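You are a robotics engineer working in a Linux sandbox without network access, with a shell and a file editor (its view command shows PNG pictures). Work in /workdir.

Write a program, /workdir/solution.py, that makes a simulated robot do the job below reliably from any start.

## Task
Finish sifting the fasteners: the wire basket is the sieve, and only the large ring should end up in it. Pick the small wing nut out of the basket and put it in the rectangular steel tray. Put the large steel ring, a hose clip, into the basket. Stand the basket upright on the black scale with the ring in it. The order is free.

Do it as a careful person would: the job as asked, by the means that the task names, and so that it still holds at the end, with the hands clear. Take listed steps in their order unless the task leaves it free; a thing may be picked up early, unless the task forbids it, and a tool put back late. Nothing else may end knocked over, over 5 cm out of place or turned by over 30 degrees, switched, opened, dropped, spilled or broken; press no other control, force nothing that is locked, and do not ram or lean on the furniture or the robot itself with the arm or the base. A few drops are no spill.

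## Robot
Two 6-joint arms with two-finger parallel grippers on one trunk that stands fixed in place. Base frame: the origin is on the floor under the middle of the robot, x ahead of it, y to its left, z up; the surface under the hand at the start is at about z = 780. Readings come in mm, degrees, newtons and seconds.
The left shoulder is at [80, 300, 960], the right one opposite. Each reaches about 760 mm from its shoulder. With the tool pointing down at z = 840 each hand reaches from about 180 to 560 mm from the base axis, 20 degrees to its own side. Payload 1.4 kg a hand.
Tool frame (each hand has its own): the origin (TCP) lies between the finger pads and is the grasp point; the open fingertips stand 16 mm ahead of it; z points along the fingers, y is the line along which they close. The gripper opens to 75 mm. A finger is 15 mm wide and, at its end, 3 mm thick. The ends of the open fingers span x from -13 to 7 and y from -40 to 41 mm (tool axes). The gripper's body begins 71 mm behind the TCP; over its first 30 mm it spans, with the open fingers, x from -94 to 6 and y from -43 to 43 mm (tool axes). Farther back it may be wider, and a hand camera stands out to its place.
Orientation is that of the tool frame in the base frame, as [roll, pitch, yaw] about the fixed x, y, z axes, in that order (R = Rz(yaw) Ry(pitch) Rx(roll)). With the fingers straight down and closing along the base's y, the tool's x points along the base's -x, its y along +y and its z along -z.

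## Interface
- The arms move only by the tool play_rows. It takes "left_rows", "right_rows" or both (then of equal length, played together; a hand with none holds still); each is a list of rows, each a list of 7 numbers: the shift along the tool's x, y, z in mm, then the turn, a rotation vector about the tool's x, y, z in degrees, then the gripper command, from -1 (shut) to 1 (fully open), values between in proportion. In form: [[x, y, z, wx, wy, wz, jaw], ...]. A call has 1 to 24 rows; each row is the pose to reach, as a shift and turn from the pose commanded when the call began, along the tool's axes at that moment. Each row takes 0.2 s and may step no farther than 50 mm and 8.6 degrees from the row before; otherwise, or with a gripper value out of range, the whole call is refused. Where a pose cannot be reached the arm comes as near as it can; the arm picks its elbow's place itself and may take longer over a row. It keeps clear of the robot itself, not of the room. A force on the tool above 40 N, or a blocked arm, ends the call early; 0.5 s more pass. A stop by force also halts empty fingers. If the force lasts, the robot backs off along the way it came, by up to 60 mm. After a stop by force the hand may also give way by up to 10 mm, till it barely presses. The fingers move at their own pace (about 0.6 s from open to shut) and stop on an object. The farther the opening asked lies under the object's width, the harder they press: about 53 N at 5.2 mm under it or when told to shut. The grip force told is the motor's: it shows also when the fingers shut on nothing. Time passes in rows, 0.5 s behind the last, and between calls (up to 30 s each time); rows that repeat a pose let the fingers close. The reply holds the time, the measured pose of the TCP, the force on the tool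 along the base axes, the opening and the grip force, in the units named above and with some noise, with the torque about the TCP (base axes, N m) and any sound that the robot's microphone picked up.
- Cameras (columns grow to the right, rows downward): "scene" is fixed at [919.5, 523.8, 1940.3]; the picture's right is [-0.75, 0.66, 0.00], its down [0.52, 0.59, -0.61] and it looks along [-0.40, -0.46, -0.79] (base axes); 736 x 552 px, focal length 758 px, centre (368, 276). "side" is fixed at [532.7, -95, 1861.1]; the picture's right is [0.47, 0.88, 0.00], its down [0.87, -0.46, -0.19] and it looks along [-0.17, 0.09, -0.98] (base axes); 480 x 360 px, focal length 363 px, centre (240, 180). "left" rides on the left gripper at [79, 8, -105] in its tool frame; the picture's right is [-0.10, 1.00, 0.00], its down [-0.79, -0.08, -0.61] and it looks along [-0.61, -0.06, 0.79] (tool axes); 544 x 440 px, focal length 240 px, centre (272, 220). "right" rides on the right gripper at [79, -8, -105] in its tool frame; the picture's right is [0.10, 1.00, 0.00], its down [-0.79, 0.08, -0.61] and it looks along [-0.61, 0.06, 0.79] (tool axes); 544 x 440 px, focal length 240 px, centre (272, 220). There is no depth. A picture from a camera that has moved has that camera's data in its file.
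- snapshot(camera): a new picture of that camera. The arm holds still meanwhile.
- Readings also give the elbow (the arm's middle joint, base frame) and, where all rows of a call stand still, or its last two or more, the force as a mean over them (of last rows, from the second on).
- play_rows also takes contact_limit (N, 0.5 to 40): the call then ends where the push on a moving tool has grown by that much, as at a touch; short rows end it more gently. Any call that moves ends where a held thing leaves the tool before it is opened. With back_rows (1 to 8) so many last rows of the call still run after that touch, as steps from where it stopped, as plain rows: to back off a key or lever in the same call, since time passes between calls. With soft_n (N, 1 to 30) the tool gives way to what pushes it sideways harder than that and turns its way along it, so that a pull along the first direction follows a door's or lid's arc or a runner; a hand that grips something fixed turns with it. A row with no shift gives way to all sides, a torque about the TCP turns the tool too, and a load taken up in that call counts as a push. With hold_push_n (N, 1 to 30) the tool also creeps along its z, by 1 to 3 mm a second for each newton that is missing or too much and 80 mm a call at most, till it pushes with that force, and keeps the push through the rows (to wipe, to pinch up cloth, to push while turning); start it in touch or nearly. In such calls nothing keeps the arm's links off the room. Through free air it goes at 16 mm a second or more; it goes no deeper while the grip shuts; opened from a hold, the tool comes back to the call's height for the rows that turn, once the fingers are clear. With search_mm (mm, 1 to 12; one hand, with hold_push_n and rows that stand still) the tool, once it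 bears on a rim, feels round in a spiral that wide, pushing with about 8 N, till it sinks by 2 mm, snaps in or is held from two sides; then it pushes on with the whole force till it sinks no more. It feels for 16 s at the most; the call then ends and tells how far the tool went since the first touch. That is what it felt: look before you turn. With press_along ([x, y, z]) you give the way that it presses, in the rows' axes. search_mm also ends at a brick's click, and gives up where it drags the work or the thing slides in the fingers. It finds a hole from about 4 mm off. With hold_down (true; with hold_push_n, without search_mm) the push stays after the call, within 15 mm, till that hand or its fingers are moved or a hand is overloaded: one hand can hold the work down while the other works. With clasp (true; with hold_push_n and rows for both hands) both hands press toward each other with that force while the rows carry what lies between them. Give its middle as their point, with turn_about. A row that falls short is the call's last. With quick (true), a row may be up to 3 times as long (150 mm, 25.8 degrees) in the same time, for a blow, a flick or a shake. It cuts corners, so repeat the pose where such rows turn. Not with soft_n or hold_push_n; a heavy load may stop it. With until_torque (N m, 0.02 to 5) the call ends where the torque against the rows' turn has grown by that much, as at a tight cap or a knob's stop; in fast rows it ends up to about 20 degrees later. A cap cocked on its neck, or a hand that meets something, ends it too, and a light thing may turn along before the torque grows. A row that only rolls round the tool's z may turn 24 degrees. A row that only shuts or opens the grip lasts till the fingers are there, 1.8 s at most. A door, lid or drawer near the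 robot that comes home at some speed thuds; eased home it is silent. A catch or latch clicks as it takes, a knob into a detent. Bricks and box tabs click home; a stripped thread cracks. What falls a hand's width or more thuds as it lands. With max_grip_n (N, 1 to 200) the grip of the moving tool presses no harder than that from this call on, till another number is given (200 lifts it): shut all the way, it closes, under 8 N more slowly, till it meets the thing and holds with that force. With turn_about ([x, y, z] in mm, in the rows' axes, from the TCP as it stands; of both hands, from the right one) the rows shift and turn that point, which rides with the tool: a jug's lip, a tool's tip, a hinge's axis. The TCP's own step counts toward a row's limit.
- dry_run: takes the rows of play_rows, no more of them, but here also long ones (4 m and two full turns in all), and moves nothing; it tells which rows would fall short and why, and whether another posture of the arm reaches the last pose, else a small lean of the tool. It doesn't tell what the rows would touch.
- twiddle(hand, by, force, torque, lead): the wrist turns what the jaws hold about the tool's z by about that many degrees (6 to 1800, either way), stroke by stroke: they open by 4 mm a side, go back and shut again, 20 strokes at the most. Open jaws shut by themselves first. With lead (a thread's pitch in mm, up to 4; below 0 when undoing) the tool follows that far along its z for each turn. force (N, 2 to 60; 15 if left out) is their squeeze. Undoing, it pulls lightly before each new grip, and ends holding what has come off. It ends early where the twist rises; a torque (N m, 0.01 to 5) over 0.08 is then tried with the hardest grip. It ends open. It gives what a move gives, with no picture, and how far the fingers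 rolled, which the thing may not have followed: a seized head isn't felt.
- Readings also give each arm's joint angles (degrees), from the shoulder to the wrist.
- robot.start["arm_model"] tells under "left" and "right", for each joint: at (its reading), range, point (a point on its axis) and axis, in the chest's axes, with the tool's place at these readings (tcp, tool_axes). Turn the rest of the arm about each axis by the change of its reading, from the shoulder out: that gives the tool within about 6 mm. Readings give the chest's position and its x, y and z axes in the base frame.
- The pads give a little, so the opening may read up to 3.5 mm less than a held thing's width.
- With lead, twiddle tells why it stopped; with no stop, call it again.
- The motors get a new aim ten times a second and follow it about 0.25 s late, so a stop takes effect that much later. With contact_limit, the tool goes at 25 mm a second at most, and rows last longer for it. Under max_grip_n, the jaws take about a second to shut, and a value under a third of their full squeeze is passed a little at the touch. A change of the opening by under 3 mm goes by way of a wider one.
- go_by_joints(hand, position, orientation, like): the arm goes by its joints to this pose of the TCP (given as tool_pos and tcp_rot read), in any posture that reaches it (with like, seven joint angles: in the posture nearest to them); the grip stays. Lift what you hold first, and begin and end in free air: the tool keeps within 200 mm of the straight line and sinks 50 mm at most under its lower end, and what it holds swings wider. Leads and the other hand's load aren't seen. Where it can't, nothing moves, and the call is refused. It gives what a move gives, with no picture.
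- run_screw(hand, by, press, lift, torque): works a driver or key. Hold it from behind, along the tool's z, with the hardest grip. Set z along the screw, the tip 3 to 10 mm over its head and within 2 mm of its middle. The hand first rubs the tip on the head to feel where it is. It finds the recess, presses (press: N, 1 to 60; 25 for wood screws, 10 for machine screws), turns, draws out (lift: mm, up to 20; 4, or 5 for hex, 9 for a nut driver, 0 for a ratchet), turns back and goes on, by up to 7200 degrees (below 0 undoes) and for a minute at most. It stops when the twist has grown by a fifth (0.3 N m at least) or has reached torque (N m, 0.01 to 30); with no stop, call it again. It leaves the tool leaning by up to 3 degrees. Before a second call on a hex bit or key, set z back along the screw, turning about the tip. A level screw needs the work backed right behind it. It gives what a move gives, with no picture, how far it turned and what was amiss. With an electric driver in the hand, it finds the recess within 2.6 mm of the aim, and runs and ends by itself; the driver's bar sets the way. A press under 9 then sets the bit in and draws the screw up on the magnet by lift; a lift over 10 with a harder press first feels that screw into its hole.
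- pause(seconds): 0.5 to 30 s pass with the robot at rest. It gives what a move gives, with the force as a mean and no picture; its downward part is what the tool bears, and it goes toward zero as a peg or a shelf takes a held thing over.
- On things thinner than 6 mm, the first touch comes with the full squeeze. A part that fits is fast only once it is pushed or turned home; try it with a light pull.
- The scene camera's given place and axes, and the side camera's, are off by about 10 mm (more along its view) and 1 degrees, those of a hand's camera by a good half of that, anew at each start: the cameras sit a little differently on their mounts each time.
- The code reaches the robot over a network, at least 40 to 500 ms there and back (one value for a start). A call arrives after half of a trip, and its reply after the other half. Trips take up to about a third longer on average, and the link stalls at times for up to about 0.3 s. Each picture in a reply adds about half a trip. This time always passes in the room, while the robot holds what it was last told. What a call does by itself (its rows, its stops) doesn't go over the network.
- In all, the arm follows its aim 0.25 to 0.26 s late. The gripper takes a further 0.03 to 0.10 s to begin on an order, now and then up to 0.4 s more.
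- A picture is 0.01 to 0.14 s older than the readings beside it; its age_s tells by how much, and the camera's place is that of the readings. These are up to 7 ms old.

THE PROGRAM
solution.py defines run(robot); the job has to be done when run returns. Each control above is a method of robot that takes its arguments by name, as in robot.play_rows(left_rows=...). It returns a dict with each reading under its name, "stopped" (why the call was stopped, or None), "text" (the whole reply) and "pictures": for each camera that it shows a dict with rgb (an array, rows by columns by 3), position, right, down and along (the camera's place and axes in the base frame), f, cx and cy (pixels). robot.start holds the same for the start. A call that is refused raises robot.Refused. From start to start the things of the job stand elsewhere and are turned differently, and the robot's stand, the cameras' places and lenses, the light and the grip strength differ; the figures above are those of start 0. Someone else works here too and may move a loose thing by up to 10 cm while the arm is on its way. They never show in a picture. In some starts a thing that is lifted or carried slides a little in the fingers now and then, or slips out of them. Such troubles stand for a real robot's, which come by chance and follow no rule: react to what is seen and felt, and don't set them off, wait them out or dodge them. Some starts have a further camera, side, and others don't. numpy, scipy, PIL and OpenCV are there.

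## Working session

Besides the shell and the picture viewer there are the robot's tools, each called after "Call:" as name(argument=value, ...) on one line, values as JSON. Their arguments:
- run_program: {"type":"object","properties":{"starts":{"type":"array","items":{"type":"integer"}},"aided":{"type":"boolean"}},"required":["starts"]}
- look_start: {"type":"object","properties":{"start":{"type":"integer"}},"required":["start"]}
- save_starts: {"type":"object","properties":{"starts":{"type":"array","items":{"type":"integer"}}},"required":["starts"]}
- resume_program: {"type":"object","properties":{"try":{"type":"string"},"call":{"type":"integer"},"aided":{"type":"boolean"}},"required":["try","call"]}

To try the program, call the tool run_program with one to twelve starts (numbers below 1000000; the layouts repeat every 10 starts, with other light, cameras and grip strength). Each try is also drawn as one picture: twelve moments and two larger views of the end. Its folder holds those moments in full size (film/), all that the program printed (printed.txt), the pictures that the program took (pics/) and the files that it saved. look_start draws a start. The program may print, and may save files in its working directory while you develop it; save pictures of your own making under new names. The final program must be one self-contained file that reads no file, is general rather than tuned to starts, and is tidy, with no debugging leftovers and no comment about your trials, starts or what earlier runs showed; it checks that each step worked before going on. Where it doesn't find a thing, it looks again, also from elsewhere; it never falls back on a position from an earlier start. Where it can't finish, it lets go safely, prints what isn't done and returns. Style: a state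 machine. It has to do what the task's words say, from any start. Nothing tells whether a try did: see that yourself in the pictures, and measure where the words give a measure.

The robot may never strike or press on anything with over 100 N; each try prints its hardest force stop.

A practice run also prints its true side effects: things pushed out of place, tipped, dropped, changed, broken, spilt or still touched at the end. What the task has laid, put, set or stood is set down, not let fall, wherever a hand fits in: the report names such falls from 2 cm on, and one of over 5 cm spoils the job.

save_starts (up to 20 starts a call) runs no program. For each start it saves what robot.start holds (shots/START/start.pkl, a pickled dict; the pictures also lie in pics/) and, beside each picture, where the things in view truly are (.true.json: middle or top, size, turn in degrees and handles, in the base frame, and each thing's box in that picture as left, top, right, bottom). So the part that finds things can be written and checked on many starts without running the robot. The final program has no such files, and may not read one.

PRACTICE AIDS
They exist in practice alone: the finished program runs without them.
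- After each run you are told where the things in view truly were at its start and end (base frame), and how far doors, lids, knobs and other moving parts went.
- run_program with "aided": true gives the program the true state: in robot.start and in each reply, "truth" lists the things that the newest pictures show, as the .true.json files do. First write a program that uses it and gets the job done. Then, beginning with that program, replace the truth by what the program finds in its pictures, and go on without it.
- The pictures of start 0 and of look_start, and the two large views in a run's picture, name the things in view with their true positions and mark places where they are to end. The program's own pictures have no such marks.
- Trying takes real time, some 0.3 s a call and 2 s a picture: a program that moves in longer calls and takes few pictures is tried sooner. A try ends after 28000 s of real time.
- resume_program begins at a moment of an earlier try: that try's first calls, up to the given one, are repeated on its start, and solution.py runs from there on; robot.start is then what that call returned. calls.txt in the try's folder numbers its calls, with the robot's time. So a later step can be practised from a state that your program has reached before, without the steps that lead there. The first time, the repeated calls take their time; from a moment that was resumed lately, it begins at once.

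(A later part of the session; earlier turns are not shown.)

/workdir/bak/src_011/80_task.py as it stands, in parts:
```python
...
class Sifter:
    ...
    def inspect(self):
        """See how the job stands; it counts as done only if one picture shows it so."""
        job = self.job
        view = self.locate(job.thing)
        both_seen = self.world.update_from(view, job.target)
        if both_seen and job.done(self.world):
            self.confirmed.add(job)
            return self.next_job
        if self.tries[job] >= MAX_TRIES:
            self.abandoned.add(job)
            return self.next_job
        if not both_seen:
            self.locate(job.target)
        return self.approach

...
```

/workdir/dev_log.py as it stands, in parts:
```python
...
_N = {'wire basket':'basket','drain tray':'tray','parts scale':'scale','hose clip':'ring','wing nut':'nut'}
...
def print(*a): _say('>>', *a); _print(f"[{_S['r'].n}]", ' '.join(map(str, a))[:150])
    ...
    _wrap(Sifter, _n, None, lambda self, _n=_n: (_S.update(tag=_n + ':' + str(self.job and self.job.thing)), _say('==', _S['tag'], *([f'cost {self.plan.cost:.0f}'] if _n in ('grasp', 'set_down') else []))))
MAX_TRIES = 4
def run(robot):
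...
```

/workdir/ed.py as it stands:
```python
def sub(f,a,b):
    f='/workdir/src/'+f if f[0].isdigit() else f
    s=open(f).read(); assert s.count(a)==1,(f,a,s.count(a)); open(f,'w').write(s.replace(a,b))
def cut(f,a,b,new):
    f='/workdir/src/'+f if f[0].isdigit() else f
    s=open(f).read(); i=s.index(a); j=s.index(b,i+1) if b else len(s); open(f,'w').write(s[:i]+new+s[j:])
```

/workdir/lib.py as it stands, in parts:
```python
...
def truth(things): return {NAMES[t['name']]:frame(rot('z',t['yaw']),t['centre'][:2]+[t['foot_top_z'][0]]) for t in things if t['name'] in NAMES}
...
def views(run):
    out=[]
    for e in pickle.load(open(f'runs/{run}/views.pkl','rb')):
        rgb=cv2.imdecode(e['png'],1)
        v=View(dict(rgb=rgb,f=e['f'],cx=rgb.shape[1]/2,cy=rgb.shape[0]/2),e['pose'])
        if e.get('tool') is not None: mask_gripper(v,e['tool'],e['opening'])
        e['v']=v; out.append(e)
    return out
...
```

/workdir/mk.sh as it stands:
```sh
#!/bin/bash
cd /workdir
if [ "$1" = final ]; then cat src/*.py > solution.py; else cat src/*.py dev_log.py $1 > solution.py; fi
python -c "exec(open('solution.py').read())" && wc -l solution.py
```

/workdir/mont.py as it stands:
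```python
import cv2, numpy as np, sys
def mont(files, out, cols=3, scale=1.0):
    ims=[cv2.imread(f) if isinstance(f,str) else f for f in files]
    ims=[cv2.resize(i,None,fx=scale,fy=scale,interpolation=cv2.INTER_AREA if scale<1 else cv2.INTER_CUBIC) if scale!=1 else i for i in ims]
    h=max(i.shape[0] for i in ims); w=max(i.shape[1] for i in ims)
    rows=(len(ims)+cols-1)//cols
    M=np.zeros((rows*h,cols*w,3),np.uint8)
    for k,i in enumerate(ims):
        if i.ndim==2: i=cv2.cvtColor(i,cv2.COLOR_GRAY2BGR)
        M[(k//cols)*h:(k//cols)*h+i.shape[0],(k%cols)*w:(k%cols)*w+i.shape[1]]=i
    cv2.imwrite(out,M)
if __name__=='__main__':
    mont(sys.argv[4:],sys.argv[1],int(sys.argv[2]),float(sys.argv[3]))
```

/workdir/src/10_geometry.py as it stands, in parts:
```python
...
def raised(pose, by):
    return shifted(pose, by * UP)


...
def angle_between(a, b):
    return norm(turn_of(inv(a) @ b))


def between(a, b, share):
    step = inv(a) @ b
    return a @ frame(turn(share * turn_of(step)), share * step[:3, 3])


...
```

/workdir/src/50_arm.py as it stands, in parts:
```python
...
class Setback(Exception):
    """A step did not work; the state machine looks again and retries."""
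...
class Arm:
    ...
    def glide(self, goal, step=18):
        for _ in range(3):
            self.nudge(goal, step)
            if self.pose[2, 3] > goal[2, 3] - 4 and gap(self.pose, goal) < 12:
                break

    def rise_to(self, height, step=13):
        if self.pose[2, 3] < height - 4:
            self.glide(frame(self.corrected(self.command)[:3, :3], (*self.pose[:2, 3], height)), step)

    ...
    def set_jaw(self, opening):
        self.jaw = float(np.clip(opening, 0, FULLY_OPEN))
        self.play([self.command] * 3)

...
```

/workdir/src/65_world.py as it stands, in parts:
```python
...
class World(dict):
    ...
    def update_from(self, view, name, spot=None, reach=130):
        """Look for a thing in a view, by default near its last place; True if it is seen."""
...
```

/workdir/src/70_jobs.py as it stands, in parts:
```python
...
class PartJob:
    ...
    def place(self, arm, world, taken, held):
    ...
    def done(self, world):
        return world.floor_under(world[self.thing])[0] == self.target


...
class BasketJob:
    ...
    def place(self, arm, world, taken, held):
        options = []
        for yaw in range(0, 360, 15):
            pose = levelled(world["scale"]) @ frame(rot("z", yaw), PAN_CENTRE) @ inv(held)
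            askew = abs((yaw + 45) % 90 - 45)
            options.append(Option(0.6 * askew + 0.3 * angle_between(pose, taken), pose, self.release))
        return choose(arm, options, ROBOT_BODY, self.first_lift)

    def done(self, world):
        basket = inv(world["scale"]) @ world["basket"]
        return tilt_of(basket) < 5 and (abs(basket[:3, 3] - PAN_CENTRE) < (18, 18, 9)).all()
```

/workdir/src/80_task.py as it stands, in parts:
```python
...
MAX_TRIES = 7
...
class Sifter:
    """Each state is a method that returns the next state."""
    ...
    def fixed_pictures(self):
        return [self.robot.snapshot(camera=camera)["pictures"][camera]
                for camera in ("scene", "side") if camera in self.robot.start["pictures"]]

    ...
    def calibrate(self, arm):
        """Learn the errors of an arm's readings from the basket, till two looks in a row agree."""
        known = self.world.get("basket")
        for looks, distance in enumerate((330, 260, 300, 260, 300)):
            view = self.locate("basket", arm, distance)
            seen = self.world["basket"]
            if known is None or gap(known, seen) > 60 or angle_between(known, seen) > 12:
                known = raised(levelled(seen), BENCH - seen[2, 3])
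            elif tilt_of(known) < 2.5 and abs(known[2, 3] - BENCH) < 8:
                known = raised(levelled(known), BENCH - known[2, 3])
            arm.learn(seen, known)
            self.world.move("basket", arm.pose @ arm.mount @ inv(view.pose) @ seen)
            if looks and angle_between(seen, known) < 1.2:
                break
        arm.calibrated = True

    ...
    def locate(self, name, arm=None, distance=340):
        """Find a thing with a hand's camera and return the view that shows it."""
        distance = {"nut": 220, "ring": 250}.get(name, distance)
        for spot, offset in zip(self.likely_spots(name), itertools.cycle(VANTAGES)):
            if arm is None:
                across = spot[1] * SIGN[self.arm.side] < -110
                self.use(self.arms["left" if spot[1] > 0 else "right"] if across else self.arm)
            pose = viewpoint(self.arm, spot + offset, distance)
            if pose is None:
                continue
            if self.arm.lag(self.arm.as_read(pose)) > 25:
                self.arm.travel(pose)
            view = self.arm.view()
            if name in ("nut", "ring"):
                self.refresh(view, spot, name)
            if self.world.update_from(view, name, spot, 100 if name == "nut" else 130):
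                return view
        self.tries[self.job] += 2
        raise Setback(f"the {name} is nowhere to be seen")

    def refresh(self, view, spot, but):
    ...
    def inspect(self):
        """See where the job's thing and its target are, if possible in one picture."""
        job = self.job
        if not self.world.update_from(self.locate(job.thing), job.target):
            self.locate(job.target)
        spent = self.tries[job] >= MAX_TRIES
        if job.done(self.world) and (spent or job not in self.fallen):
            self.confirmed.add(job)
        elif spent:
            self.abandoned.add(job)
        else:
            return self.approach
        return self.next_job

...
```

```bash
cd /workdir && grep -n "== " runs/021_start29/log.txt | cut -c1-60 | tr '\n' ' '; sed -n 205,245p runs/020_start31/log.txt | cut -c1-200
```

```text
1:[0 0s] == survey:nut 35:[36 53s] == inspect:nut 42:[41 61s] == approach:nut 46:[44 71s] == grasp:nut cost 11 53:[53 82s] == lift:nut 57:[57 86s] == carry:nut 62:[65 96s] == set_down:nut cost 2 71:[77 109s] == inspect:nut 76:[80 114s] == next_job:nut 77:[80 114s] == inspect:ring 82:[82 117s] == approach:ring 86:[84 120s] == grasp:ring cost 7 94:[96 135s] == lift:ring 96:[99 138s] == carry:ring 101:[103 143s] == set_down:ring cost 2 110:[116 157s] == inspect:ring 115:[118 158s] == next_job:ring 116:[118 158s] == inspect:basket 120:[120 160s] == approach:basket 123:[125 169s] == grasp:basket cost 11 129:[134 180s] == lift:basket 133:[138 184s] == carry:basket 138:[144 191s] == set_down:basket cost 0 149:[157 205s] == inspect:basket 153:[160 210s] == next_job:basket 154:[160 210s] == inspect:nut 159:[163 216s] == next_job:nut 160:[163 216s] == inspect:ring 166:[166 222s] == next_job:ring 167:[166 222s] == withdraw:ring [230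 330s] == inspect:ring
[231 330s]    truth ring [447.0, 115.0, 795.0] -132.0 26
[233 337s] view#40 right [376.5  41.9 943.2] open 74.9 drift  1.0
[233 337s]    see basket 0.76 [451.4  -1.9 780.7] yaw 87 tilt 0.4 err [ 0.4 -1.9] tyaw -91.0
[233 337s]    see scale 0.74 [478.6 220.4 780. ] yaw -92 tilt 0.0 err [8.6 0.4] tyaw -90.0
[233 337s]    see ring 0.44 [455.  111.9 794.8] yaw 7 tilt 32.6 err [ 8.  -3.1] tyaw -132.0
[235 340s] view#41 right [297.5  41.5 942.8] open 74.9 drift  0.7
[235 340s]    see basket 0.59 [449.   -1.6 780.1] yaw 88 tilt 0.2 err [-2.  -1.6] tyaw -91.0
[235 340s]    see scale 0.73 [474.  219.5 780. ] yaw -92 tilt 0.0 err [ 4.  -0.5] tyaw -90.0
[235 340s]    see ring 0.32 [443.7 111.7 801. ] yaw -85 tilt 78.3 err [-3.3 -3.3] tyaw -132.0
[237 344s] view#42 right [371.8 -56.3 944.9] open 74.9 drift  0.9
[237 344s]    see basket 0.73 [453.1  -2.1 779.5] yaw 87 tilt 0.5 err [ 2.1 -2.1] tyaw -91.0
[237 344s]    see scale 0.77 [477.9 216.8 780. ] yaw -92 tilt 0.0 err [ 7.9 -3.2] tyaw -90.0
[237 344s]    see ring 0.48 [462.1 118.3 780. ] yaw 150 tilt 0.0 err [15.1  3.3] tyaw -132.0
[237 344s]    see basket 0.73 [453.1  -2.1 779.4] yaw 87 tilt 0.5 err [ 2.1 -2.1] tyaw -91.0
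[237 344s] == approach:ring
[242 371s] view#43 left [483.2 108.4 882.6] open 32.0 drift  2.0 0.1
[242 371s]    see basket 0.17 [454.8 -15.  774.4] yaw 88 tilt 2.5 err [  3.8 -15. ] tyaw -91.0
[242 371s]    see scale 0.58 [468.9 202.8 780. ] yaw -93 tilt 0.0 err [ -1.1 -17.2] tyaw -90.0
[242 371s]    see ring 0.77 [447.2 101.9 780. ] yaw 160 tilt 0.0 err [  0.2 -13.1] tyaw -132.0
[242 371s] == grasp:ring cost 49
[244 384s] lower left 5.1 xy [1.9 2. ] ang 0.4 lean 5 yaw 85 77.1/-0.8 66.1/0.9
[246 384s] view#44 left [469.6 100.2 846.1] open 32.0 drift  2.2 0.1
[246 384s]    see basket 0.47 [445.3 -14.  774. ] yaw 87 tilt 1.5 err [ -5.7 -14. ] tyaw -91.0
[246 384s]    see scale 0.58 [472.2 202.2 780. ] yaw -93 tilt 0.0 err [  2.2 -17.8] tyaw -90.0
[246 384s]    see ring 0.73 [449.  101.5 780. ] yaw 145 tilt 0.0 err [  2.  -13.5] tyaw -132.0
[249 388s]    truth ring [449.0, 114.0, 786.0] -119.0 0
[250 390s] lower left -0.1 xy [-1.5  0.6] ang 0.8 lean 5 yaw 85 52.6/1.9 35.3/2.0 22.4/3.1 17.0/0.8
[251 390s]    truth ring [444.0, 119.0, 787.0] -138.0 3
[251 393s] jaw 0 -> 2.9
[251 393s] == lift:ring
[253 395s]    truth scale [470.0, 222.0, 794.0] -91.0 4
[254 396s]    truth scale [470.0, 223.0, 798.0] -91.0 8
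[254 397s] glide err [-2.3  2.2 -0.1] 18.0/-2.5 30.1/-4.3 38.7/-4.5
[255 397s]    truth scale [468.0, 224.0, 789.0] -92.0 0
[255 398s] glide err [ 3.9 -2.1  8.7] 98.7/-2.2
[257 401s]    text left hand out of reach, approached as far as the arm can: row 3 (row 3: joint 6 at its end (1 is at the shoulder); short by 18.0 mm and 1.0 degrees)
[258 402s]    text left hand out of reach, approached as far as the arm can: row 1 (row 1: joint 6 at its end (1 is at the shoulder); short by 34.0 mm and 0.0 degrees)
[258 402s] >> the left arm stopped: it fell short
[258 402s] == recover:ring
[260 404s] glide err [-0.9  0.8  4.3] 94.3/0.0 87.2/-0.4
```

```bash
cd /workdir && cat lib.py | head -40; cat t26.py; cat > t28.py <<'E'
import sys,glob,pickle,numpy as np
np.set_printoptions(suppress=True,precision=1,linewidth=200)
for b in sys.argv[1:]:
  for d in sorted(glob.glob(f'runs/{b}_start*'),key=lambda d:int(d.split('start')[1])):
    V=pickle.load(open(d+'/views.pkl','rb')); out={'left':[],'right':[]}
    for v in V:
        if not v['calibrated']: continue
        t=v['truth'].get('wire basket')
        for n,p,s,*_ in v['seen'][:]:
            if n=='basket' and s>.5 and t and not v['tag'] in('lift:basket','carry:basket'):
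                out[v['side']].append(f"{v['tag'][0]}{v['tag'].split(':')[1][0]}{p[2,3]-(t['centre'][2]-31):+.0f}"); break
    L=[l.split('learn')[1] for l in open(d+'/log.txt').read().splitlines() if 'learn' in l]
    for s in out: print(d[5:],[l for l in L if s in l][-1:], ' '.join(out[s][:16]))
E
python t28.py 021 012
```

```text
import glob, pickle, json, time, sys
for _f in sorted(glob.glob('/workdir/src/[0-8]*.py')): exec(compile(open(_f).read(),_f,'exec'))
from mont import mont
np.set_printoptions(suppress=True,linewidth=170)
NAMES={'wire basket':'basket','drain tray':'tray','parts scale':'scale','hose clip':'ring','wing nut':'nut'}
def truth(things): return {NAMES[t['name']]:frame(rot('z',t['yaw']),t['centre'][:2]+[t['foot_top_z'][0]]) for t in things if t['name'] in NAMES}
def start(s): return pickle.load(open(f'shots/{s}/start.pkl','rb')), truth(json.load(open(f'shots/{s}/pics/000_scene.true.json'))['things'])
def snaps(run):
    out=[];last={}
    for k,c,tag,r in pickle.load(open(f'runs/{run}/log.pkl','rb')):
        if k=='move': last=r
        else: out.append((c,tag,{**last,**r}))
    return out
def ortho(v,T,z,hx,hy,res,grid=10,gamma=.7):
    im=v.sample(v.rgb,v.plan(T@frame(origin=(0,0,z)),np.arange(-hx,hx,res),np.arange(-hy,hy,res)))[:,:,::-1]
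    im=(255*(im/255)**gamma).astype(np.uint8).copy()
    if grid: g=round(grid/res); im[::g,::5]=(0,255,255); im[::5,::g]=(0,255,255)
    return im
def draw(v,items,k=1):
    im=cv2.resize(v.rgb[:,:,::-1].astype(np.uint8),None,fx=k,fy=k,interpolation=cv2.INTER_CUBIC)
    for P,col in items:
        for u in np.clip(v.project(P),-50,2000): cv2.circle(im,tuple((((u+.5)*k-.5)*8).astype(int)),6,col,-1,shift=3)
    return im
def views(run):
    out=[]
    for e in pickle.load(open(f'runs/{run}/views.pkl','rb')):
        rgb=cv2.imdecode(e['png'],1)
        v=View(dict(rgb=rgb,f=e['f'],cx=rgb.shape[1]/2,cy=rgb.shape[0]/2),e['pose'])
        if e.get('tool') is not None: mask_gripper(v,e['tool'],e['opening'])
        e['v']=v; out.append(e)
    return out
def crop(v,p,half=45,k=3):
    u=v.project(np.array(p,float)); 
    im=cv2.getRectSubPix(v.rgb[:,:,::-1].astype(np.uint8),(2*half,2*half),tuple(map(float,np.clip(u,0,540))))
    return cv2.resize(im,None,fx=k,fy=k,interpolation=cv2.INTER_CUBIC)
from lib import *
ims=[]
for run in sys.argv[1:]:
    V=[e for e in views(run) if e['tag']=='odd']
    for e in V:
        c=np.array(e['truth']['hose clip']['centre']); ims.append(crop(e['v'],c,45,2.6)); W=World(e['world']); W.update_from(e['v'],'basket'); r=W.band_sighting(e['v'],c); print(round(r.score,2),(r.pose[:3,3]-c).round(),round(tilt_of(r.pose)))
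mont(ims,'view/a.png',5)
021_start0 [' left [-0.9  1.2 -0.4] 0.3'] ab+2 gb+2 sb-1 sb-2 ib-4 ir-3
021_start0 [' right [0.7 2.4 2.4] 1.4'] in+0 an+1 gn+1 ln+2 ir-0 ar+2 cr+1 sr+2 sr+1 ir+1 ib+0
021_start11 [' left [8.3 0.7 0.2] -13.0'] ab-5 ab-4 gb-4 sb-8 ib-10 ab-9 gb-9 sb-8 sb-8 ib-10 ab-9 gb-9 sb-8 sb-8 ib-10 ab-9
021_start11 [' right [-0.1  2.8 -1.3] 1.5'] sn-1 in+0 an+1 gn+1 ln+1 ir-2 cr+2 sr+2 sr+2 ir+1 ib+1
021_start21 [' left [7.8 0.7 0.2] -9.8'] ab-1 ab-1 gb-1 sb-4 sb-6 ib-7 ir-5
021_start21 [' right [-0.   2.9 -0.8] 1.6'] in-0 an+0 gn+1 ln+1 ir-2 cr+2 sr+2 sr+2 ir+1 ib+0
021_start23 [' left [ 2.6  0.8 -0.6] -0.6'] ar+1 gr+2 ar+2 gr+2 cr+0 sr+1 sr+0 ir+1 ib-0 ab+0 gb+0 sb-0 sb-1 ib-1 ir-1
021_start23 [' right [ 1.7  1.9 -4.9] 0.1'] sn-1 in+1 an+1 gn+2 ln+1 ir-1 ir-1
021_start24 [' left [-0.9 -1.9  0.6] 1.9'] in+0 ir+0 ab+1 gb+1 sb-0 sb-1 ib-3 ir-2
021_start24 [' right [ 0.7  1.8 -2.1] 0.9'] an+1 gn+1 ln+2 cr+2 sr+1 sr+1 ir+1 ib+0
021_start25 [' left [ 1.1 -4.3  0.9] 1.3'] in-1 ir+0 cr+2 sr+2 sr+2 ir+1 ib+1 ab+0 gb+0 sb-2 sb-2 ib+0 ir-1
021_start25 [' right [ 0.5  0.4 -0.4] 1.1'] an+1 gn+1 ln+2
021_start26 [' left [-3.6 -1.2  0.5] 4.4'] ab+1 gb+1 sb-1 sb-2 ib-2 ir-1
021_start26 [' right [ 3.5  1.6 -0.6] -1.3'] sn-2 in-0 an+1 gn+2 ln+1 ir-1 ar+0 gr+1 cr+1 sr+3 sr+1 ir+1 ib+0
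021_start27 [' left [-0.6 -4.7  1.5] 3.6'] ab+1 gb+2 sb-0 sb-1 ib-0 ir-1
021_start27 [' right [-0.5 -1.1 -1. ] 1.5'] in+0 an+1 gn+1 ln+2 ir-1 cr+1 sr+1 sr+1 ir+1 ib-1
021_start28 [' left [ 2.6  0.3 -0. ] -1.2'] ab+2 gb+3 sb+1 sb-2 ib-3 ir-2
021_start28 [' right [-1.6 -0.   4.6] 2.7'] sn-2 in+0 an+0 gn+0 ln+1 ir-1 ar-0 gr-0 cr+0 sr+1 sr+1 ir+1 ib-0
021_start29 [' left [0.1 0.  0.2] 1.7'] ab+2 gb+3 sb+1 sb-0 ib-3 ir-2
021_start29 [' right [-3.6  1.7  4.2] 4.1'] sn-2 in+0 an-0 gn-0 ln-0 ir-2 ar+0 cr+0 sr+1 sr+1 ir+0 ib-1
012_start11 [' left [8.3 0.6 0.2] -12.0'] ab-4 ab-3 gb-3 sb-6 sb-6 ib-8 ir-6
012_start11 [' right [-0.1  2.7 -1.3] 1.7'] sn-1 in+0 an+0 gn+1 ln+1 ir-1 ar+2 gr+2 ir-1 cr+1 sr+1 sr+1 ir+1 ib+0
012_start12 [' left [ 1.1 -3.4  0.6] 0.4'] ab+1 gb+1 sb-2 sb-3 ib-2 ir-1
012_start12 [' right [-1.2  1.6 -0.4] 2.6'] in+0 an+0 gn+1 ln+1 ir-2 cr+1 sr+1 sr+1 ir+1 ib+0
012_start14 [' left [-1.2 -2.1  0.7] 2.8'] in+1 ir+1 cr+3 sr+4 sr+3 ir+2 ib+1 ab+2 gb+2 sb-1 sb-1 ib-2 ir-2
012_start14 [' right [ 0.6  1.7 -2.6] 1.1'] an+0 an+0 gn+1 ln+1
012_start15 [' left [ 1.3 -4.1  0.9] 2.2'] in-0 ir+0 cr+2 sr+2 sr+2 ir+1 ib+1 ab-0 gb-0 sb-2 sb-3 ib+0 ir-1 ir+0
012_start15 [' right [ 0.1  0.7 -0.1] 1.7'] an+1 gn+1 ln+2
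012_start18 [' left [2.4 0.5 0. ] -1.6'] ab+3 gb+3 sb+1 sb-2 ib-3 ir-2
012_start18 [' right [-1.7 -0.5  3.2] 1.8'] sn-2 in-0 an+1 gn+0 ln+1 ir-1 ar+0 gr-0 cr+0 sr+1 sr+0 ir+1 ib-0
012_start19 [' left [ 0.3 -0.2 -0.2] 2.2'] ab+2 gb+3 sb+2 sb-0 ib-3 ir-1
012_start19 [' right [-3.5  1.4  4.1] 3.2'] sn-1 in+0 an-0 gn-0 ln-0 ir-2 ar+0 gr+0 cr+1 sr+1 sr+0 ir+0 ib-1
012_start20 [' left [-0.8  1.4 -0.2] 0.2'] ab+1 gb+2 sb-2 sb-2 ib-4 ir-3
012_start20 [' right [0.8 2.2 1.9] 0.2'] sn-1 in+0 in+1 in-0 an+0 gn+1 ln+2 ir-0 ar+1 gr+1 cr+1 sr+1 sr+1 ir+1 ib+0
012_start21 [' left [7.8 0.6 0.2] -8.6'] ab-0 ab+1 gb+0 sb-3 sb-5 ib-5 ir-4
012_start21 [' right [-0.   2.8 -0.9] 1.4'] in-0 an-0 an+1 gn+0 ln+0 ir-2 ar+1 gr+1 ir-2 cr+1 sr+1 sr+1 ir+0 ib+0
```

```bash
cd /workdir && python t26.py 020_start32 020_start38; grep "see ring" runs/020_start32/log.txt | tail -28 | cut -c1-140 | head -22
```

```text
0.33 [-8. -3.  8.] 87
0.34 [-11.  -1.   8.] 86
0.34 [ 1. -1.  8.] 91
0.17 [ 8. -8.  9.] 85
0.27 [-9. -2.  8.] 94
0.3 [ 3. -2.  3.] 79
0.32 [ 1. -3.  2.] 80
0.34 [ 4. -4.  2.] 79
0.27 [ 6. -6.  3.] 79
0.22 [ 4. -1.  3.] 84
[24 27s]    see ring 0.61 [251.5 -45.5 780. ] yaw -80 tilt 0.0 err [-3.5  1.5] tyaw -2.0
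[66 80s]    see ring 0.64 [251.8 -46.  780. ] yaw -85 tilt 0.0 err [-3.2  1. ] tyaw -2.0
[68 84s]    see ring 0.82 [255.  -46.5 780. ] yaw -85 tilt 0.0 err [0.  0.5] tyaw -2.0
[71 87s]    see ring 0.80 [255.8 -47.4 780. ] yaw -65 tilt 0.0 err [ 0.8 -0.4] tyaw -2.0
[102 122s]    see ring 0.48 [334.2 -21.7 800.8] yaw -129 tilt 85.4 err [ 2.2 -0.7] tyaw -132.0
[106 142s]    see ring 0.47 [330.9 -20.4 800.8] yaw 46 tilt 84.5 err [-1.1  0.6] tyaw -132.0
[110 149s]    see ring 0.37 [325.7 -24.2 800.5] yaw 51 tilt 90.0 err [-6.3 -3.2] tyaw -132.0
[138 183s]    see ring 0.29 [416.8 -20.9 809.7] yaw -167 tilt 90.9 err [-2.2 -0.9] tyaw -154.0
[140 186s]    see ring 0.18 [220.2 -74.2 800.9] yaw -98 tilt 81.6 err [-198.8  -54.2] tyaw -154.0
[142 190s]    see ring 0.21 [223.4 -64.6 801. ] yaw 88 tilt 75.0 err [-195.6  -44.6] tyaw -154.0
[144 193s]    see ring 0.23 [229.  -86.6 801. ] yaw 98 tilt 80.1 err [-190.   -66.6] tyaw -154.0
[149 201s]    see ring 0.31 [ 425.  -200.1  802.3] yaw -103 tilt 94.8 err [   6.  -180.1] tyaw -154.0
[151 205s]    see ring 0.29 [ 290.2 -155.5  795.4] yaw 21 tilt 29.1 err [-128.8 -135.5] tyaw -154.0
[153 210s]    see ring 0.34 [ 385.8 -352.2  802.3] yaw -98 tilt 94.2 err [ -33.2 -332.2] tyaw -154.0
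[156 217s]    see ring 0.31 [420.3 -20.7 809.7] yaw -173 tilt 99.5 err [ 1.3 -0.7] tyaw -154.0
[158 221s]    see ring 0.33 [ 426.1 -199.9  802.3] yaw -104 tilt 94.9 err [   7.1 -179.9] tyaw -154.0
[160 225s]    see ring 0.32 [ 291.  -149.1  801.5] yaw -168 tilt 60.0 err [-128.  -129.1] tyaw -154.0
[162 230s]    see ring 0.34 [ 384.8 -352.4  802.3] yaw -98 tilt 94.1 err [ -34.2 -332.4] tyaw -154.0
[165 237s]    see ring 0.27 [412.2 -20.4 809.1] yaw -173 tilt 90.0 err [-6.8 -0.4] tyaw -154.0
[167 240s]    see ring 0.25 [208.   21.6 800.9] yaw 85 tilt 83.8 err [-211.    41.6] tyaw -154.0
[168 240s]    see ring 0.26 [409.5 -23.1 808.9] yaw 1 tilt 82.1 err [-9.5 -3.1] tyaw -154.0
[170 247s]    see ring 0.33 [ 285.8 -151.9  802.3] yaw -1 tilt 85.8 err [-133.2 -131.9] tyaw -154.0
```

View /workdir/view/a.png

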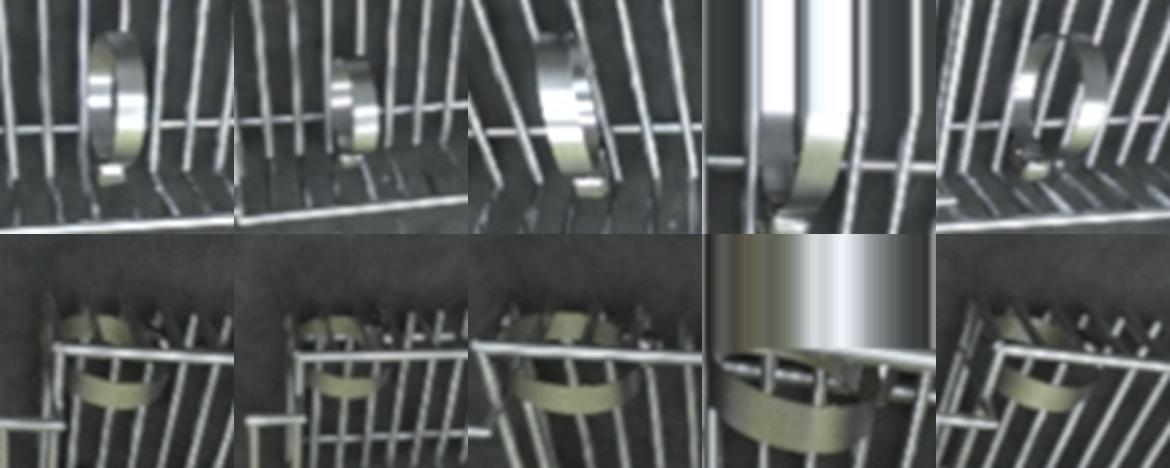

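```bash
cd /workdir && cat > e3.py <<'E'
from ed import *
f='src/80_task.py'
sub(f,'''            view = self.locate("basket", arm, distance)
            seen =''','''            view = self.locate("basket", arm, distance)
            if view is None:
                raise Setback(f"the {arm.side} hand's camera does not find the basket")
            seen =''')
sub(f,'''            if looks and angle_between(seen, known) < 1.2:''','''            if looks and angle_between(seen, known) < 1.2 and abs((seen - known)[2, 3]) < 3:''')
sub(f,'''"""Find a thing with a hand's camera and return the view that shows it."""''','''"""Find a thing with a hand's camera and return the view that shows it, if any does."""''')
sub(f,'''        self.tries[self.job] += 2
        raise Setback(f"the {name} is nowhere to be seen")
''','''        print(f"the {name} is nowhere to be seen")
        return None
''')
sub(f,'''        if not self.world.update_from(self.locate(job.thing), job.target):
            self.locate(job.target)
        spent = self.tries[job] >= MAX_TRIES
        if job.done(self.world) and (spent or job not in self.fallen):
            self.confirmed.add(job)
        elif spent:
            self.abandoned.add(job)
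        else:
            return self.approach
''','''        view = self.locate(job.thing)
        found = view and (self.world.update_from(view, job.target) or self.locate(job.target))
        self.tries[job] += 0 if found else 3
        spent = self.tries[job] >= MAX_TRIES
        if found and job.done(self.world) and (spent or job not in self.fallen):
            self.confirmed.add(job)
        elif spent:
            self.abandoned.add(job)
        elif found:
            return self.approach
''')
sub('src/70_jobs.py','< (18, 18, 9)).all()','< 18).all()')
E
python e3.py; sed -i 's/^MAX_TRIES = 4$//' dev_log.py
cat > probe7.py <<'E'


_rng = np.random.default_rng(); _left = {'basket': 2, 'nut': 1}
_carry = Sifter.carry
def carry(m):
    job, arm = m.job, m.arm
    if _left.get(job.thing, 0) > 0:
        _left[job.thing] -= 1
        f = _rng.uniform(0.2, 1)
        goal = raised(job.place(arm, m.world, m.taken, m.held).pose, job.carry_hover)
        arm.rise_to(goal[2, 3]); arm.glide(between(arm.pose, goal, f))
        arm.set_jaw(34); m.robot.pause(seconds=.5); m.fixed_pictures()
        t = m.robot.truth[{v: k for k, v in _N.items()}[job.thing]]
        arm.set_jaw(0)
        raise Setback(f'probe drop {job.thing} at {f:.1f}: {t["centre"]} tilt {t.get("tilt")} opening {arm.opening}')
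    return _carry(m)
Sifter.carry = carry
E
./mk.sh probe7.py
```

```text
1430 solution.py
```

Call:
run_program(starts=[31,32,33,36,39], aided=true)

```text
start 31: the program ran to its end; ended at 310 s after 234 calls; force stops 0; side effects: none; picture: runs/022_start31/film.png
truly, at the start (base frame, mm): wing nut middle [450.0, 0.0, 798.0], turned -90.0 degrees; drain tray middle [372.0, -209.0, 791.0], turned -174.0 degrees; hose clip middle [326.0, -25.0, 786.0], turned 17.0 degrees; wire basket middle [450.0, 0.0, 811.0], turned -90.0 degrees; parts scale pan top [488.0, 220.0, 798.0], turned -90.0 degrees; parts scale tare button middle [384.0, 165.0, 799.0], slid to -0.0 (shut 0.0, open 2.0); parts scale middle [470.0, 220.0, 789.0], turned -90.0 degrees
truly, at the end (base frame, mm): wing nut middle [368.0, -212.0, 794.0], turned -105.0 degrees; drain tray middle [371.0, -211.0, 791.0], turned -175.0 degrees; hose clip middle [488.0, 211.0, 812.0], turned 35.0 degrees; wire basket middle [488.0, 220.0, 829.0], turned -89.0 degrees; parts scale pan top [488.0, 220.0, 798.0], turned -90.0 degrees; parts scale tare button middle [384.0, 165.0, 799.0], slid to -0.0 (shut 0.0, open 2.0); parts scale middle [470.0, 220.0, 789.0], turned -90.0 degrees; vice screw bar middle [195.0, -740.0, 826.0], turned to 0.0 degrees (shut 0.0, open 200.0)
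truly, parts that move: parts scale tare button slides from 0 (shut) to 2 (open) mm: -0 at the start, -0 to -0 on the way, -0 at the end; vice screw bar turns from 0 (shut) to 200 (open) degrees: 0 at the start, 0 to 0 on the way, 0 at the end
[62] carry: probe drop nut at 0.5: [414.0, -102.0, 790.0] tilt 0 opening 0.0
[167] carry: probe drop basket at 0.4: [458.0, 84.0, 822.0] tilt 9 opening 0.0
[191] carry: probe drop basket at 0.5: [463.0, 159.0, 829.0] tilt 0 opening 0.0
[234] done: the wing nut in the tray
[234] done: the ring in the basket
[234] done: the basket upright on the scale
calls 234 views 50 t 310 cpu 48

start 32: the program ran to its end; ended at 306 s after 252 calls; force stops 0; side effects: none; picture: runs/022_start32/film.png
truly, at the start (base frame, mm): wing nut middle [400.0, 0.0, 798.0], turned -90.0 degrees; drain tray middle [333.0, -258.0, 791.0], turned -103.0 degrees; hose clip middle [255.0, -47.0, 786.0], turned -2.0 degrees; wire basket middle [400.0, 0.0, 811.0], turned -90.0 degrees; parts scale pan top [438.0, 220.0, 798.0], turned -90.0 degrees; parts scale tare button middle [334.0, 165.0, 799.0], slid to -0.0 (shut 0.0, open 2.0); parts scale middle [420.0, 220.0, 789.0], turned -90.0 degrees; sooty piston middle [645.0, 450.0, 819.0], turned -50.0 degrees
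truly, at the end (base frame, mm): wing nut middle [335.0, -256.0, 789.0], turned -68.0 degrees; drain tray middle [333.0, -258.0, 791.0], turned -103.0 degrees; hose clip middle [437.0, 218.0, 812.0], turned -91.0 degrees; wire basket middle [439.0, 221.0, 829.0], turned -90.0 degrees; parts scale pan top [438.0, 220.0, 798.0], turned -90.0 degrees; parts scale tare button middle [334.0, 165.0, 799.0], slid to -0.0 (shut 0.0, open 2.0); parts scale middle [420.0, 220.0, 789.0], turned -90.0 degrees; vice jaw middle [220.0, -740.0, 850.0], slid to 0.0 (shut 0.0, open 80.0); vice screw bar middle [145.0, -740.0, 826.0], turned to 0.0 degrees (shut 0.0, open 200.0); sooty piston middle [645.0, 450.0, 819.0], turned -50.0 degrees
truly, parts that move: parts scale tare button slides from 0 (shut) to 2 (open) mm: -0 at the start, -0 to -0 on the way, -0 at the end; vice jaw slides from 0 (shut) to 80 (open) mm: 0 at the start, 0 to 0 on the way, 0 at the end; vice screw bar turns from 0 (shut) to 200 (open) degrees: 0 at the start, 0 to 0 on the way, 0 at the end
[54] carry: probe drop nut at 0.6: [363.0, -192.0, 789.0] tilt 114 opening 0.0
[151] carry: probe drop basket at 0.7: [409.0, 157.0, 829.0] tilt 0 opening 0.0
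[175] carry: probe drop basket at 0.2: [399.0, 170.0, 829.0] tilt 0 opening 0.0
[198] carry: the scale is not where it was
[252] done: the wing nut in the tray
[252] done: the ring in the basket
[252] done: the basket upright on the scale
calls 252 views 52 t 306 cpu 35

start 33: the program ran to its end; ended at 470 s after 264 calls; force stops 0; side effects: none; picture: runs/022_start33/film.png
truly, at the start (base frame, mm): wing nut middle [500.0, 50.0, 798.0], turned -90.0 degrees; drain tray middle [464.0, -224.0, 791.0], turned -167.0 degrees; hose clip middle [375.0, -16.0, 786.0], turned -85.0 degrees; wire basket middle [500.0, 50.0, 811.0], turned -90.0 degrees; parts scale pan top [538.0, 270.0, 798.0], turned -90.0 degrees; parts scale tare button middle [434.0, 215.0, 799.0], slid to -0.0 (shut 0.0, open 2.0); parts scale middle [520.0, 270.0, 789.0], turned -90.0 degrees
truly, at the end (base frame, mm): wing nut middle [435.0, -295.0, 790.0], turned -101.0 degrees; drain tray middle [428.0, -307.0, 791.0], turned -168.0 degrees; hose clip middle [541.0, 250.0, 812.0], turned -94.0 degrees; wire basket middle [540.0, 270.0, 829.0], turned -89.0 degrees; parts scale pan top [538.0, 270.0, 798.0], turned -90.0 degrees; parts scale tare button middle [434.0, 215.0, 799.0], slid to -0.0 (shut 0.0, open 2.0); vice jaw middle [319.0, -690.0, 850.0], slid to 0.0 (shut 0.0, open 80.0); vice screw bar middle [245.0, -690.0, 826.0], turned to 0.0 degrees (shut 0.0, open 200.0); parts scale middle [520.0, 270.0, 789.0], turned -90.0 degrees
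truly, parts that move: parts scale tare button slides from 0 (shut) to 2 (open) mm: -0 at the start, -0 to -0 on the way, -0 at the end; vice jaw slides from 0 (shut) to 80 (open) mm: 0 at the start, 0 to 0 on the way, 0 at the end; vice screw bar turns from 0 (shut) to 200 (open) degrees: 0 at the start, 0 to 0 on the way, 0 at the end
[58] carry: probe drop nut at 0.7: [466.0, -77.0, 785.0] tilt 114 opening 0.0
[69] grasp: the nut has moved
[81] grasp: the nut has moved
[94] grasp: the nut has moved
[197] carry: probe drop basket at 0.6: [518.0, 153.0, 824.0] tilt 11 opening 0.0
[223] carry: probe drop basket at 0.6: [524.0, 219.0, 829.0] tilt 0 opening 0.0
[264] done: the wing nut in the tray
[264] done: the ring in the basket
[264] done: the basket upright on the scale
calls 264 views 59 t 470 cpu 52

start 36: the program ran to its end; ended at 498 s after 233 calls; force stops 0; side effects: wing nut was dropped, not set down; wing nut was let fall 7 cm into its place; picture: runs/022_start36/film.png
truly, at the start (base frame, mm): wing nut middle [450.0, 0.0, 798.0], turned -90.0 degrees; drain tray middle [396.0, -302.0, 791.0], turned -95.0 degrees; hose clip middle [358.0, -64.0, 786.0], turned 84.0 degrees; wire basket middle [450.0, 0.0, 811.0], turned -90.0 degrees; parts scale pan top [488.0, 220.0, 798.0], turned -90.0 degrees; parts scale tare button middle [384.0, 165.0, 799.0], slid to -0.0 (shut 0.0, open 2.0); parts scale middle [470.0, 220.0, 789.0], turned -90.0 degrees
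truly, at the end (base frame, mm): wing nut middle [423.0, -101.0, 790.0], turned 93.0 degrees; drain tray middle [396.0, -302.0, 791.0], turned -95.0 degrees; hose clip middle [484.0, 223.0, 812.0], turned 76.0 degrees; wire basket middle [490.0, 219.0, 829.0], turned -89.0 degrees; parts scale pan top [488.0, 220.0, 798.0], turned -90.0 degrees; parts scale tare button middle [384.0, 165.0, 799.0], slid to -0.0 (shut 0.0, open 2.0); parts scale middle [470.0, 220.0, 789.0], turned -90.0 degrees; vice jaw middle [269.0, -740.0, 850.0], slid to 0.0 (shut 0.0, open 80.0)
truly, parts that move: parts scale tare button slides from 0 (shut) to 2 (open) mm: -0 at the start, -0 to -0 on the way, -0 at the end; vice jaw slides from 0 (shut) to 80 (open) mm: 0 at the start, 0 to 0 on the way, 0 at the end; vice screw bar turns from 0 (shut) to 200 (open) degrees: 0 at the start, 0 to 0 on the way, 0 at the end
[54] carry: probe drop nut at 0.6: [422.0, -90.0, 797.0] tilt 147 opening 0.0
[65] approach: the hand cannot get at the nut
[71] approach: the hand cannot get at the nut
[81] approach: the hand cannot get at the nut
[89] approach: the hand cannot get at the nut
[97] approach: the hand cannot get at the nut
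[104] approach: the hand cannot get at the nut
[172] carry: probe drop basket at 0.9: [478.0, 210.0, 829.0] tilt 0 opening 0.0
[197] carry: probe drop basket at 0.2: [468.0, 211.0, 829.0] tilt 0 opening 0.0
[233] NOT done: the wing nut in the tray
[233] done: the ring in the basket
[233] done: the basket upright on the scale
calls 233 views 56 t 497 cpu 184

start 39: the program ran to its end; ended at 316 s after 221 calls; force stops 0; side effects: wing nut was dropped, not set down; wing nut was let fall 5 cm into its place; picture: runs/022_start39/film.png
truly, at the start (base frame, mm): wing nut middle [500.0, -50.0, 798.0], turned -90.0 degrees; drain tray middle [454.0, -299.0, 791.0], turned 89.0 degrees; hose clip middle [381.0, -92.0, 786.0], turned -75.0 degrees; wire basket middle [500.0, -50.0, 811.0], turned -90.0 degrees; parts scale pan top [538.0, 170.0, 798.0], turned -90.0 degrees; parts scale tare button middle [434.0, 115.0, 799.0], slid to -0.0 (shut 0.0, open 2.0); parts scale middle [520.0, 170.0, 789.0], turned -90.0 degrees
truly, at the end (base frame, mm): wing nut middle [464.0, -246.0, 794.0], turned -89.0 degrees; drain tray middle [454.0, -299.0, 791.0], turned 89.0 degrees; hose clip middle [542.0, 161.0, 812.0], turned -95.0 degrees; wire basket middle [543.0, 167.0, 829.0], turned -89.0 degrees; parts scale pan top [538.0, 170.0, 798.0], turned -90.0 degrees; parts scale tare button middle [434.0, 115.0, 799.0], slid to -0.0 (shut 0.0, open 2.0); parts scale middle [520.0, 170.0, 789.0], turned -90.0 degrees; vice jaw middle [319.0, -790.0, 850.0], slid to 0.0 (shut 0.0, open 80.0); vice screw bar middle [245.0, -790.0, 826.0], turned to 0.0 degrees (shut 0.0, open 200.0)
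truly, parts that move: parts scale tare button slides from 0 (shut) to 2 (open) mm: -0 at the start, -0 to -0 on the way, -0 at the end; vice jaw slides from 0 (shut) to 80 (open) mm: 0 at the start, 0 to 0 on the way, 0 at the end; vice screw bar turns from 0 (shut) to 200 (open) degrees: 0 at the start, 0 to 0 on the way, 0 at the end
[54] carry: probe drop nut at 0.8: [465.0, -245.0, 794.0] tilt 0 opening 0.0
[81] carry: the tray is not where it was
[156] carry: probe drop basket at 0.5: [518.0, 47.0, 823.0] tilt 10 opening 0.0
[181] carry: probe drop basket at 0.8: [531.0, 151.0, 829.0] tilt 0 opening 0.0
[221] done: the wing nut in the tray
[221] done: the ring in the basket
[221] done: the basket upright on the scale
calls 221 views 42 t 316 cpu 41
```

```bash
cd /workdir && awk '/probe drop nut/{p=1} p' runs/022_start39/log.txt | head -48 | cut -c1-190; echo; awk '/probe drop nut/{p=1} p' runs/022_start33/log.txt | grep -v "see basket" | head -62 | cut -c1-170
```

```text
[54 77s] >> carry: probe drop nut at 0.8: [465.0, -245.0, 794.0] tilt 0 opening 0.0
[54 77s] == recover:nut
[55 79s] jaw 32 -> 32.0
[57 80s] glide err [0.8 0.  2.8] 101.0/-1.9 107.8/-2.1
[57 80s] == survey:nut
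[57 80s] == inspect:nut
[60 86s] view#12 right [ 470.6 -251.   897.1] open 74.5 drift  0.8
[60 86s]    see tray 0.82 [ 454.5 -301.   780. ] yaw 87 tilt 0.0 err [ 0.5 -2. ] tyaw 89.0
[60 86s]    see nut 0.41 [ 467.3 -247.   785.8] yaw 97 tilt 0.0 err [ 2.3 -2. ] tyaw -90.0
[60 86s]    see tray 0.82 [ 454.4 -301.   780. ] yaw 87 tilt 0.0 err [ 0.4 -2. ] tyaw 89.0
[60 86s] == approach:nut
[63 98s] view#13 right [ 468.1 -246.2  879.8] open 33.6 drift  0.7
[63 98s]    see tray 0.80 [ 451.2 -300.9  780. ] yaw 87 tilt 0.0 err [-2.8 -1.9] tyaw 89.0
[63 98s]    see nut 0.45 [ 464.1 -248.   785.8] yaw 91 tilt 0.0 err [-0.9 -3. ] tyaw -90.0
[63 98s] == grasp:nut cost 2
[65 101s] lower left 5.5 xy [1.  1.2] ang 0.5 lean 10 yaw -89 82.4/0.1 68.5/1.9
[66 101s] view#14 right [ 465.4 -245.9  848.5] open 33.6 drift  0.5
[66 101s]    see tray 0.59 [ 448.  -298.5  780. ] yaw 87 tilt 0.0 err [-6.   0.5] tyaw 89.0
[66 101s]    see nut 0.48 [ 463.5 -247.9  785.8] yaw 90 tilt 0.0 err [-1.5 -2.9] tyaw -90.0
[73 109s] lower left 2.9 xy [ 0.3 -0. ] ang 0.5 lean 10 yaw -89 51.3/1.6 32.6/1.6 24.4/1.6 22.1/3.9 22.0/4.6 22.0/5.8 21.9/6.9
[74 112s] jaw 0 -> 11.7
[74 112s] == lift:nut
[77 116s] glide err [-0.8 -0.2 -0.4] 22.3/1.7 31.4/-2.2 43.6/-1.9
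[77 116s] == carry:nut
[79 118s] glide err [ 0.3 -0.1  0.4] 75.0/-1.6 98.5/-2.7
[80 119s] glide err [0.5 1.3 2.7] 100.8/-0.8
[81 119s] view#15 right [ 448.4 -296.6  880.2] open 11.7 drift  0.9
[81 119s]    see tray 0.43 [ 457.  -305.3  780. ] yaw 87 tilt 0.0 err [ 3.  -6.3] tyaw 89.0
[81 119s] >> carry: the tray is not where it was
[81 119s] == recover:nut
[82 121s] glide err [ 1.4 -3.8  5.9] 103.9/-1.2
[89 129s] lower left 4.1 xy [-0.4 -0.1] ang 0.5 lean 9 yaw -89 90.8/1.0 72.7/1.2 55.9/2.0 37.1/2.5 23.9/1.7 22.2/3.2 22.1/6.2
[90 131s] jaw 32 -> 31.7
[92 133s] glide err [-0.4  1.9 -3.3] 53.8/-2.6 101.7/-2.7
[92 133s] == survey:nut
[92 133s] == inspect:nut
[95 138s] view#16 right [ 468.7 -254.4  900.2] open 75.0 drift  0.5
[95 138s]    see tray 0.82 [ 454.8 -300.5  780. ] yaw 87 tilt 0.0 err [ 0.8 -1.5] tyaw 89.0
[95 138s]    see nut 0.42 [ 467.6 -247.   785.8] yaw 85 tilt 0.0 err [ 3.6 -1. ] tyaw -89.0
[95 138s]    see tray 0.82 [ 454.8 -300.5  780. ] yaw 87 tilt 0.0 err [ 0.8 -1.5] tyaw 89.0
[95 138s] == next_job:nut
[95 138s] == inspect:ring
[97 145s] view#17 right [ 395.5 -127.2  918.3] open 75.0 drift  0.7
[97 145s]    see basket 0.76 [504.1 -57.6 778.5] yaw 88 tilt 0.5 err [ 4.1 -7.6] tyaw -90.0
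[97 145s]    see ring 0.88 [386.8 -95.8 780. ] yaw -160 tilt 0.0 err [ 5.8 -3.8] tyaw -75.0
[97 145s]    see basket 0.76 [504.1 -57.6 778.6] yaw 88 tilt 0.6 err [ 4.1 -7.6] tyaw -90.0
[97 145s] == approach:ring
[99 148s] view#18 right [ 385.5 -117.3  881.7] open 35.0 drift  1.0

[58 104s] >> carry: probe drop nut at 0.7: [466.0, -77.0, 785.0] tilt 114 opening 0.0
[58 104s] == recover:nut
[59 105s] jaw 32 -> 32.0
[61 108s] glide err [1.5 0.2 4.5] 101.0/-2.1 109.5/-0.9
[61 108s] == survey:nut
[61 108s] == inspect:nut
[64 114s] view#14 right [ 483.1 -149.4  899.1] open 74.6 drift  0.3
[64 114s]    see tray 0.64 [ 465.1 -219.8  780. ] yaw 14 tilt 0.0 err [1.1 4.2] tyaw -167.0
[64 114s]    see nut 0.38 [469.2 -76.3 787.2] yaw -139 tilt 106.3 err [3.2 0.7] tyaw -138.0
[64 114s]    see tray 0.64 [ 465.1 -219.8  780. ] yaw 14 tilt 0.0 err [1.1 4.2] tyaw -167.0
[64 114s] == approach:nut
[66 124s] view#15 right [465.3 -80.3 883.9] open 34.1 drift  1.5
[66 124s]    see tray 0.31 [ 497.  -233.3  780. ] yaw 104 tilt 0.0 err [33.  -9.3] tyaw -167.0
[66 124s]    see nut 0.32 [456.4 -84.6 788.5] yaw -151 tilt 45.5 err [-9.6 -7.6] tyaw -138.0
[66 124s] == grasp:nut cost 12
[68 127s]    truth tray [428.0, -308.0, 791.0] -168.0 0
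[68 128s] lower left 5.1 xy [2.4 0.7] ang 0.5 lean 25 yaw 29 81.9/0.3 67.1/1.8
[69 128s] view#16 right [456.  -85.6 847. ] open 34.1 drift  0.8
[69 128s]    see tray 0.15 [455.1 -93.9 780. ] yaw 177 tilt 0.0 err [ 27.1 214.1] tyaw -168.0
[69 128s]    see nut 0.31 [455.5 -76.6 798.9] yaw -149 tilt 151.5 err [-10.5   0.4] tyaw -138.0
[69 128s] >> grasp: the nut has moved
[69 128s] == recover:nut
[71 132s] glide err [0.8 0.9 2.8] 90.9/-2.4 107.8/-2.5
[71 132s] == survey:nut
[71 132s] == inspect:nut
[73 136s] view#17 right [464.5 -94.4 920.4] open 74.9 drift  0.5
[73 136s]    see tray 0.39 [ 432.1 -299.4  780. ] yaw 12 tilt 0.0 err [4.1 8.6] tyaw -168.0
[73 136s]    see nut 0.37 [467.9 -74.  788.4] yaw -126 tilt 80.0 err [1.9 3. ] tyaw -138.0
[73 136s]    see tray 0.39 [ 432.1 -299.4  780. ] yaw 12 tilt 0.0 err [4.1 8.6] tyaw -168.0
[75 143s] view#18 right [ 416.2 -263.3 1002.5] open 74.9 drift  0.4
[75 143s]    see tray 0.60 [ 431.8 -302.4  780. ] yaw 12 tilt 0.0 err [3.8 5.6] tyaw -168.0
[75 143s] == approach:nut
[77 150s] view#19 right [467.4 -77.8 881.8] open 33.9 drift  0.7
[77 150s]    see nut 0.35 [466.7 -76.9 788.7] yaw -131 tilt 110.0 err [0.7 0.1] tyaw -138.0
[77 150s] == grasp:nut cost 14
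[80 156s] lower left -4.0 xy [-0.4  1. ] ang 0.4 lean 30 yaw 49 84.7/1.4 68.0/2.5 57.8/1.3
[81 156s] view#20 right [463.6 -79.4 837.6] open 33.9 drift  0.8
[81 156s]    see nut 0.34 [455.4 -87.8 788.3] yaw -145 tilt 40.0 err [-10.6 -10.8] tyaw -138.0
[81 156s] >> grasp: the nut has moved
[81 156s] == recover:nut
[83 161s] glide err [-0.8  0.   0.6] 91.3/-2.3 105.6/-2.5
[83 161s] == survey:nut
[83 161s] == inspect:nut
[85 165s] view#21 right [ 462.9 -104.4  909.4] open 75.0 drift  0.8
[85 165s]    see nut 0.41 [468.3 -74.5 788.4] yaw -126 tilt 80.2 err [2.3 2.5] tyaw -138.0
[85 165s]    see tray 0.41 [ 432.  -299.9  780. ] yaw 12 tilt 0.0 err [4.  8.1] tyaw -168.0
[87 172s] view#22 right [ 380.9 -305.8 1006.4] open 75.0 drift  0.6
[87 172s]    see tray 0.65 [ 427.1 -305.8  780. ] yaw 12 tilt 0.0 err [-0.9  2.2] tyaw -168.0
[87 172s] == approach:nut
[90 181s] view#23 right [467.  -78.8 883.4] open 34.1 drift  0.6
[90 181s]    see nut 0.30 [467.1 -76.2 788.7] yaw -131 tilt 110.1 err [1.1 0.8] tyaw -138.0
[90 181s] == grasp:nut cost 14
[93 186s] lower left -3.6 xy [-0.   0.2] ang 0.7 lean 30 yaw 49 84.8/0.5 68.0/2.1 58.2/2.2
[94 186s] view#24 right [464.3 -79.5 837.9] open 34.1 drift  0.7
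[94 186s]    see nut 0.37 [455.8 -87.2 788.3] yaw -145 tilt 39.8 err [-10.2 -10.2] tyaw -138.0
[94 186s] >> grasp: the nut has moved
[94 186s] == recover:nut
[96 191s] glide err [-0.1  0.3  0.4] 90.6/-2.3 105.4/-2.3
[96 191s] == survey:nut
[96 191s] == inspect:nut
[98 195s] view#25 right [ 464.7 -104.3  910.2] open 74.8 drift  0.6
[98 195s]    see nut 0.46 [469.1 -79.5 790.1] yaw -144 tilt 113.5 err [ 3.1 -2.5] tyaw -138.0
```

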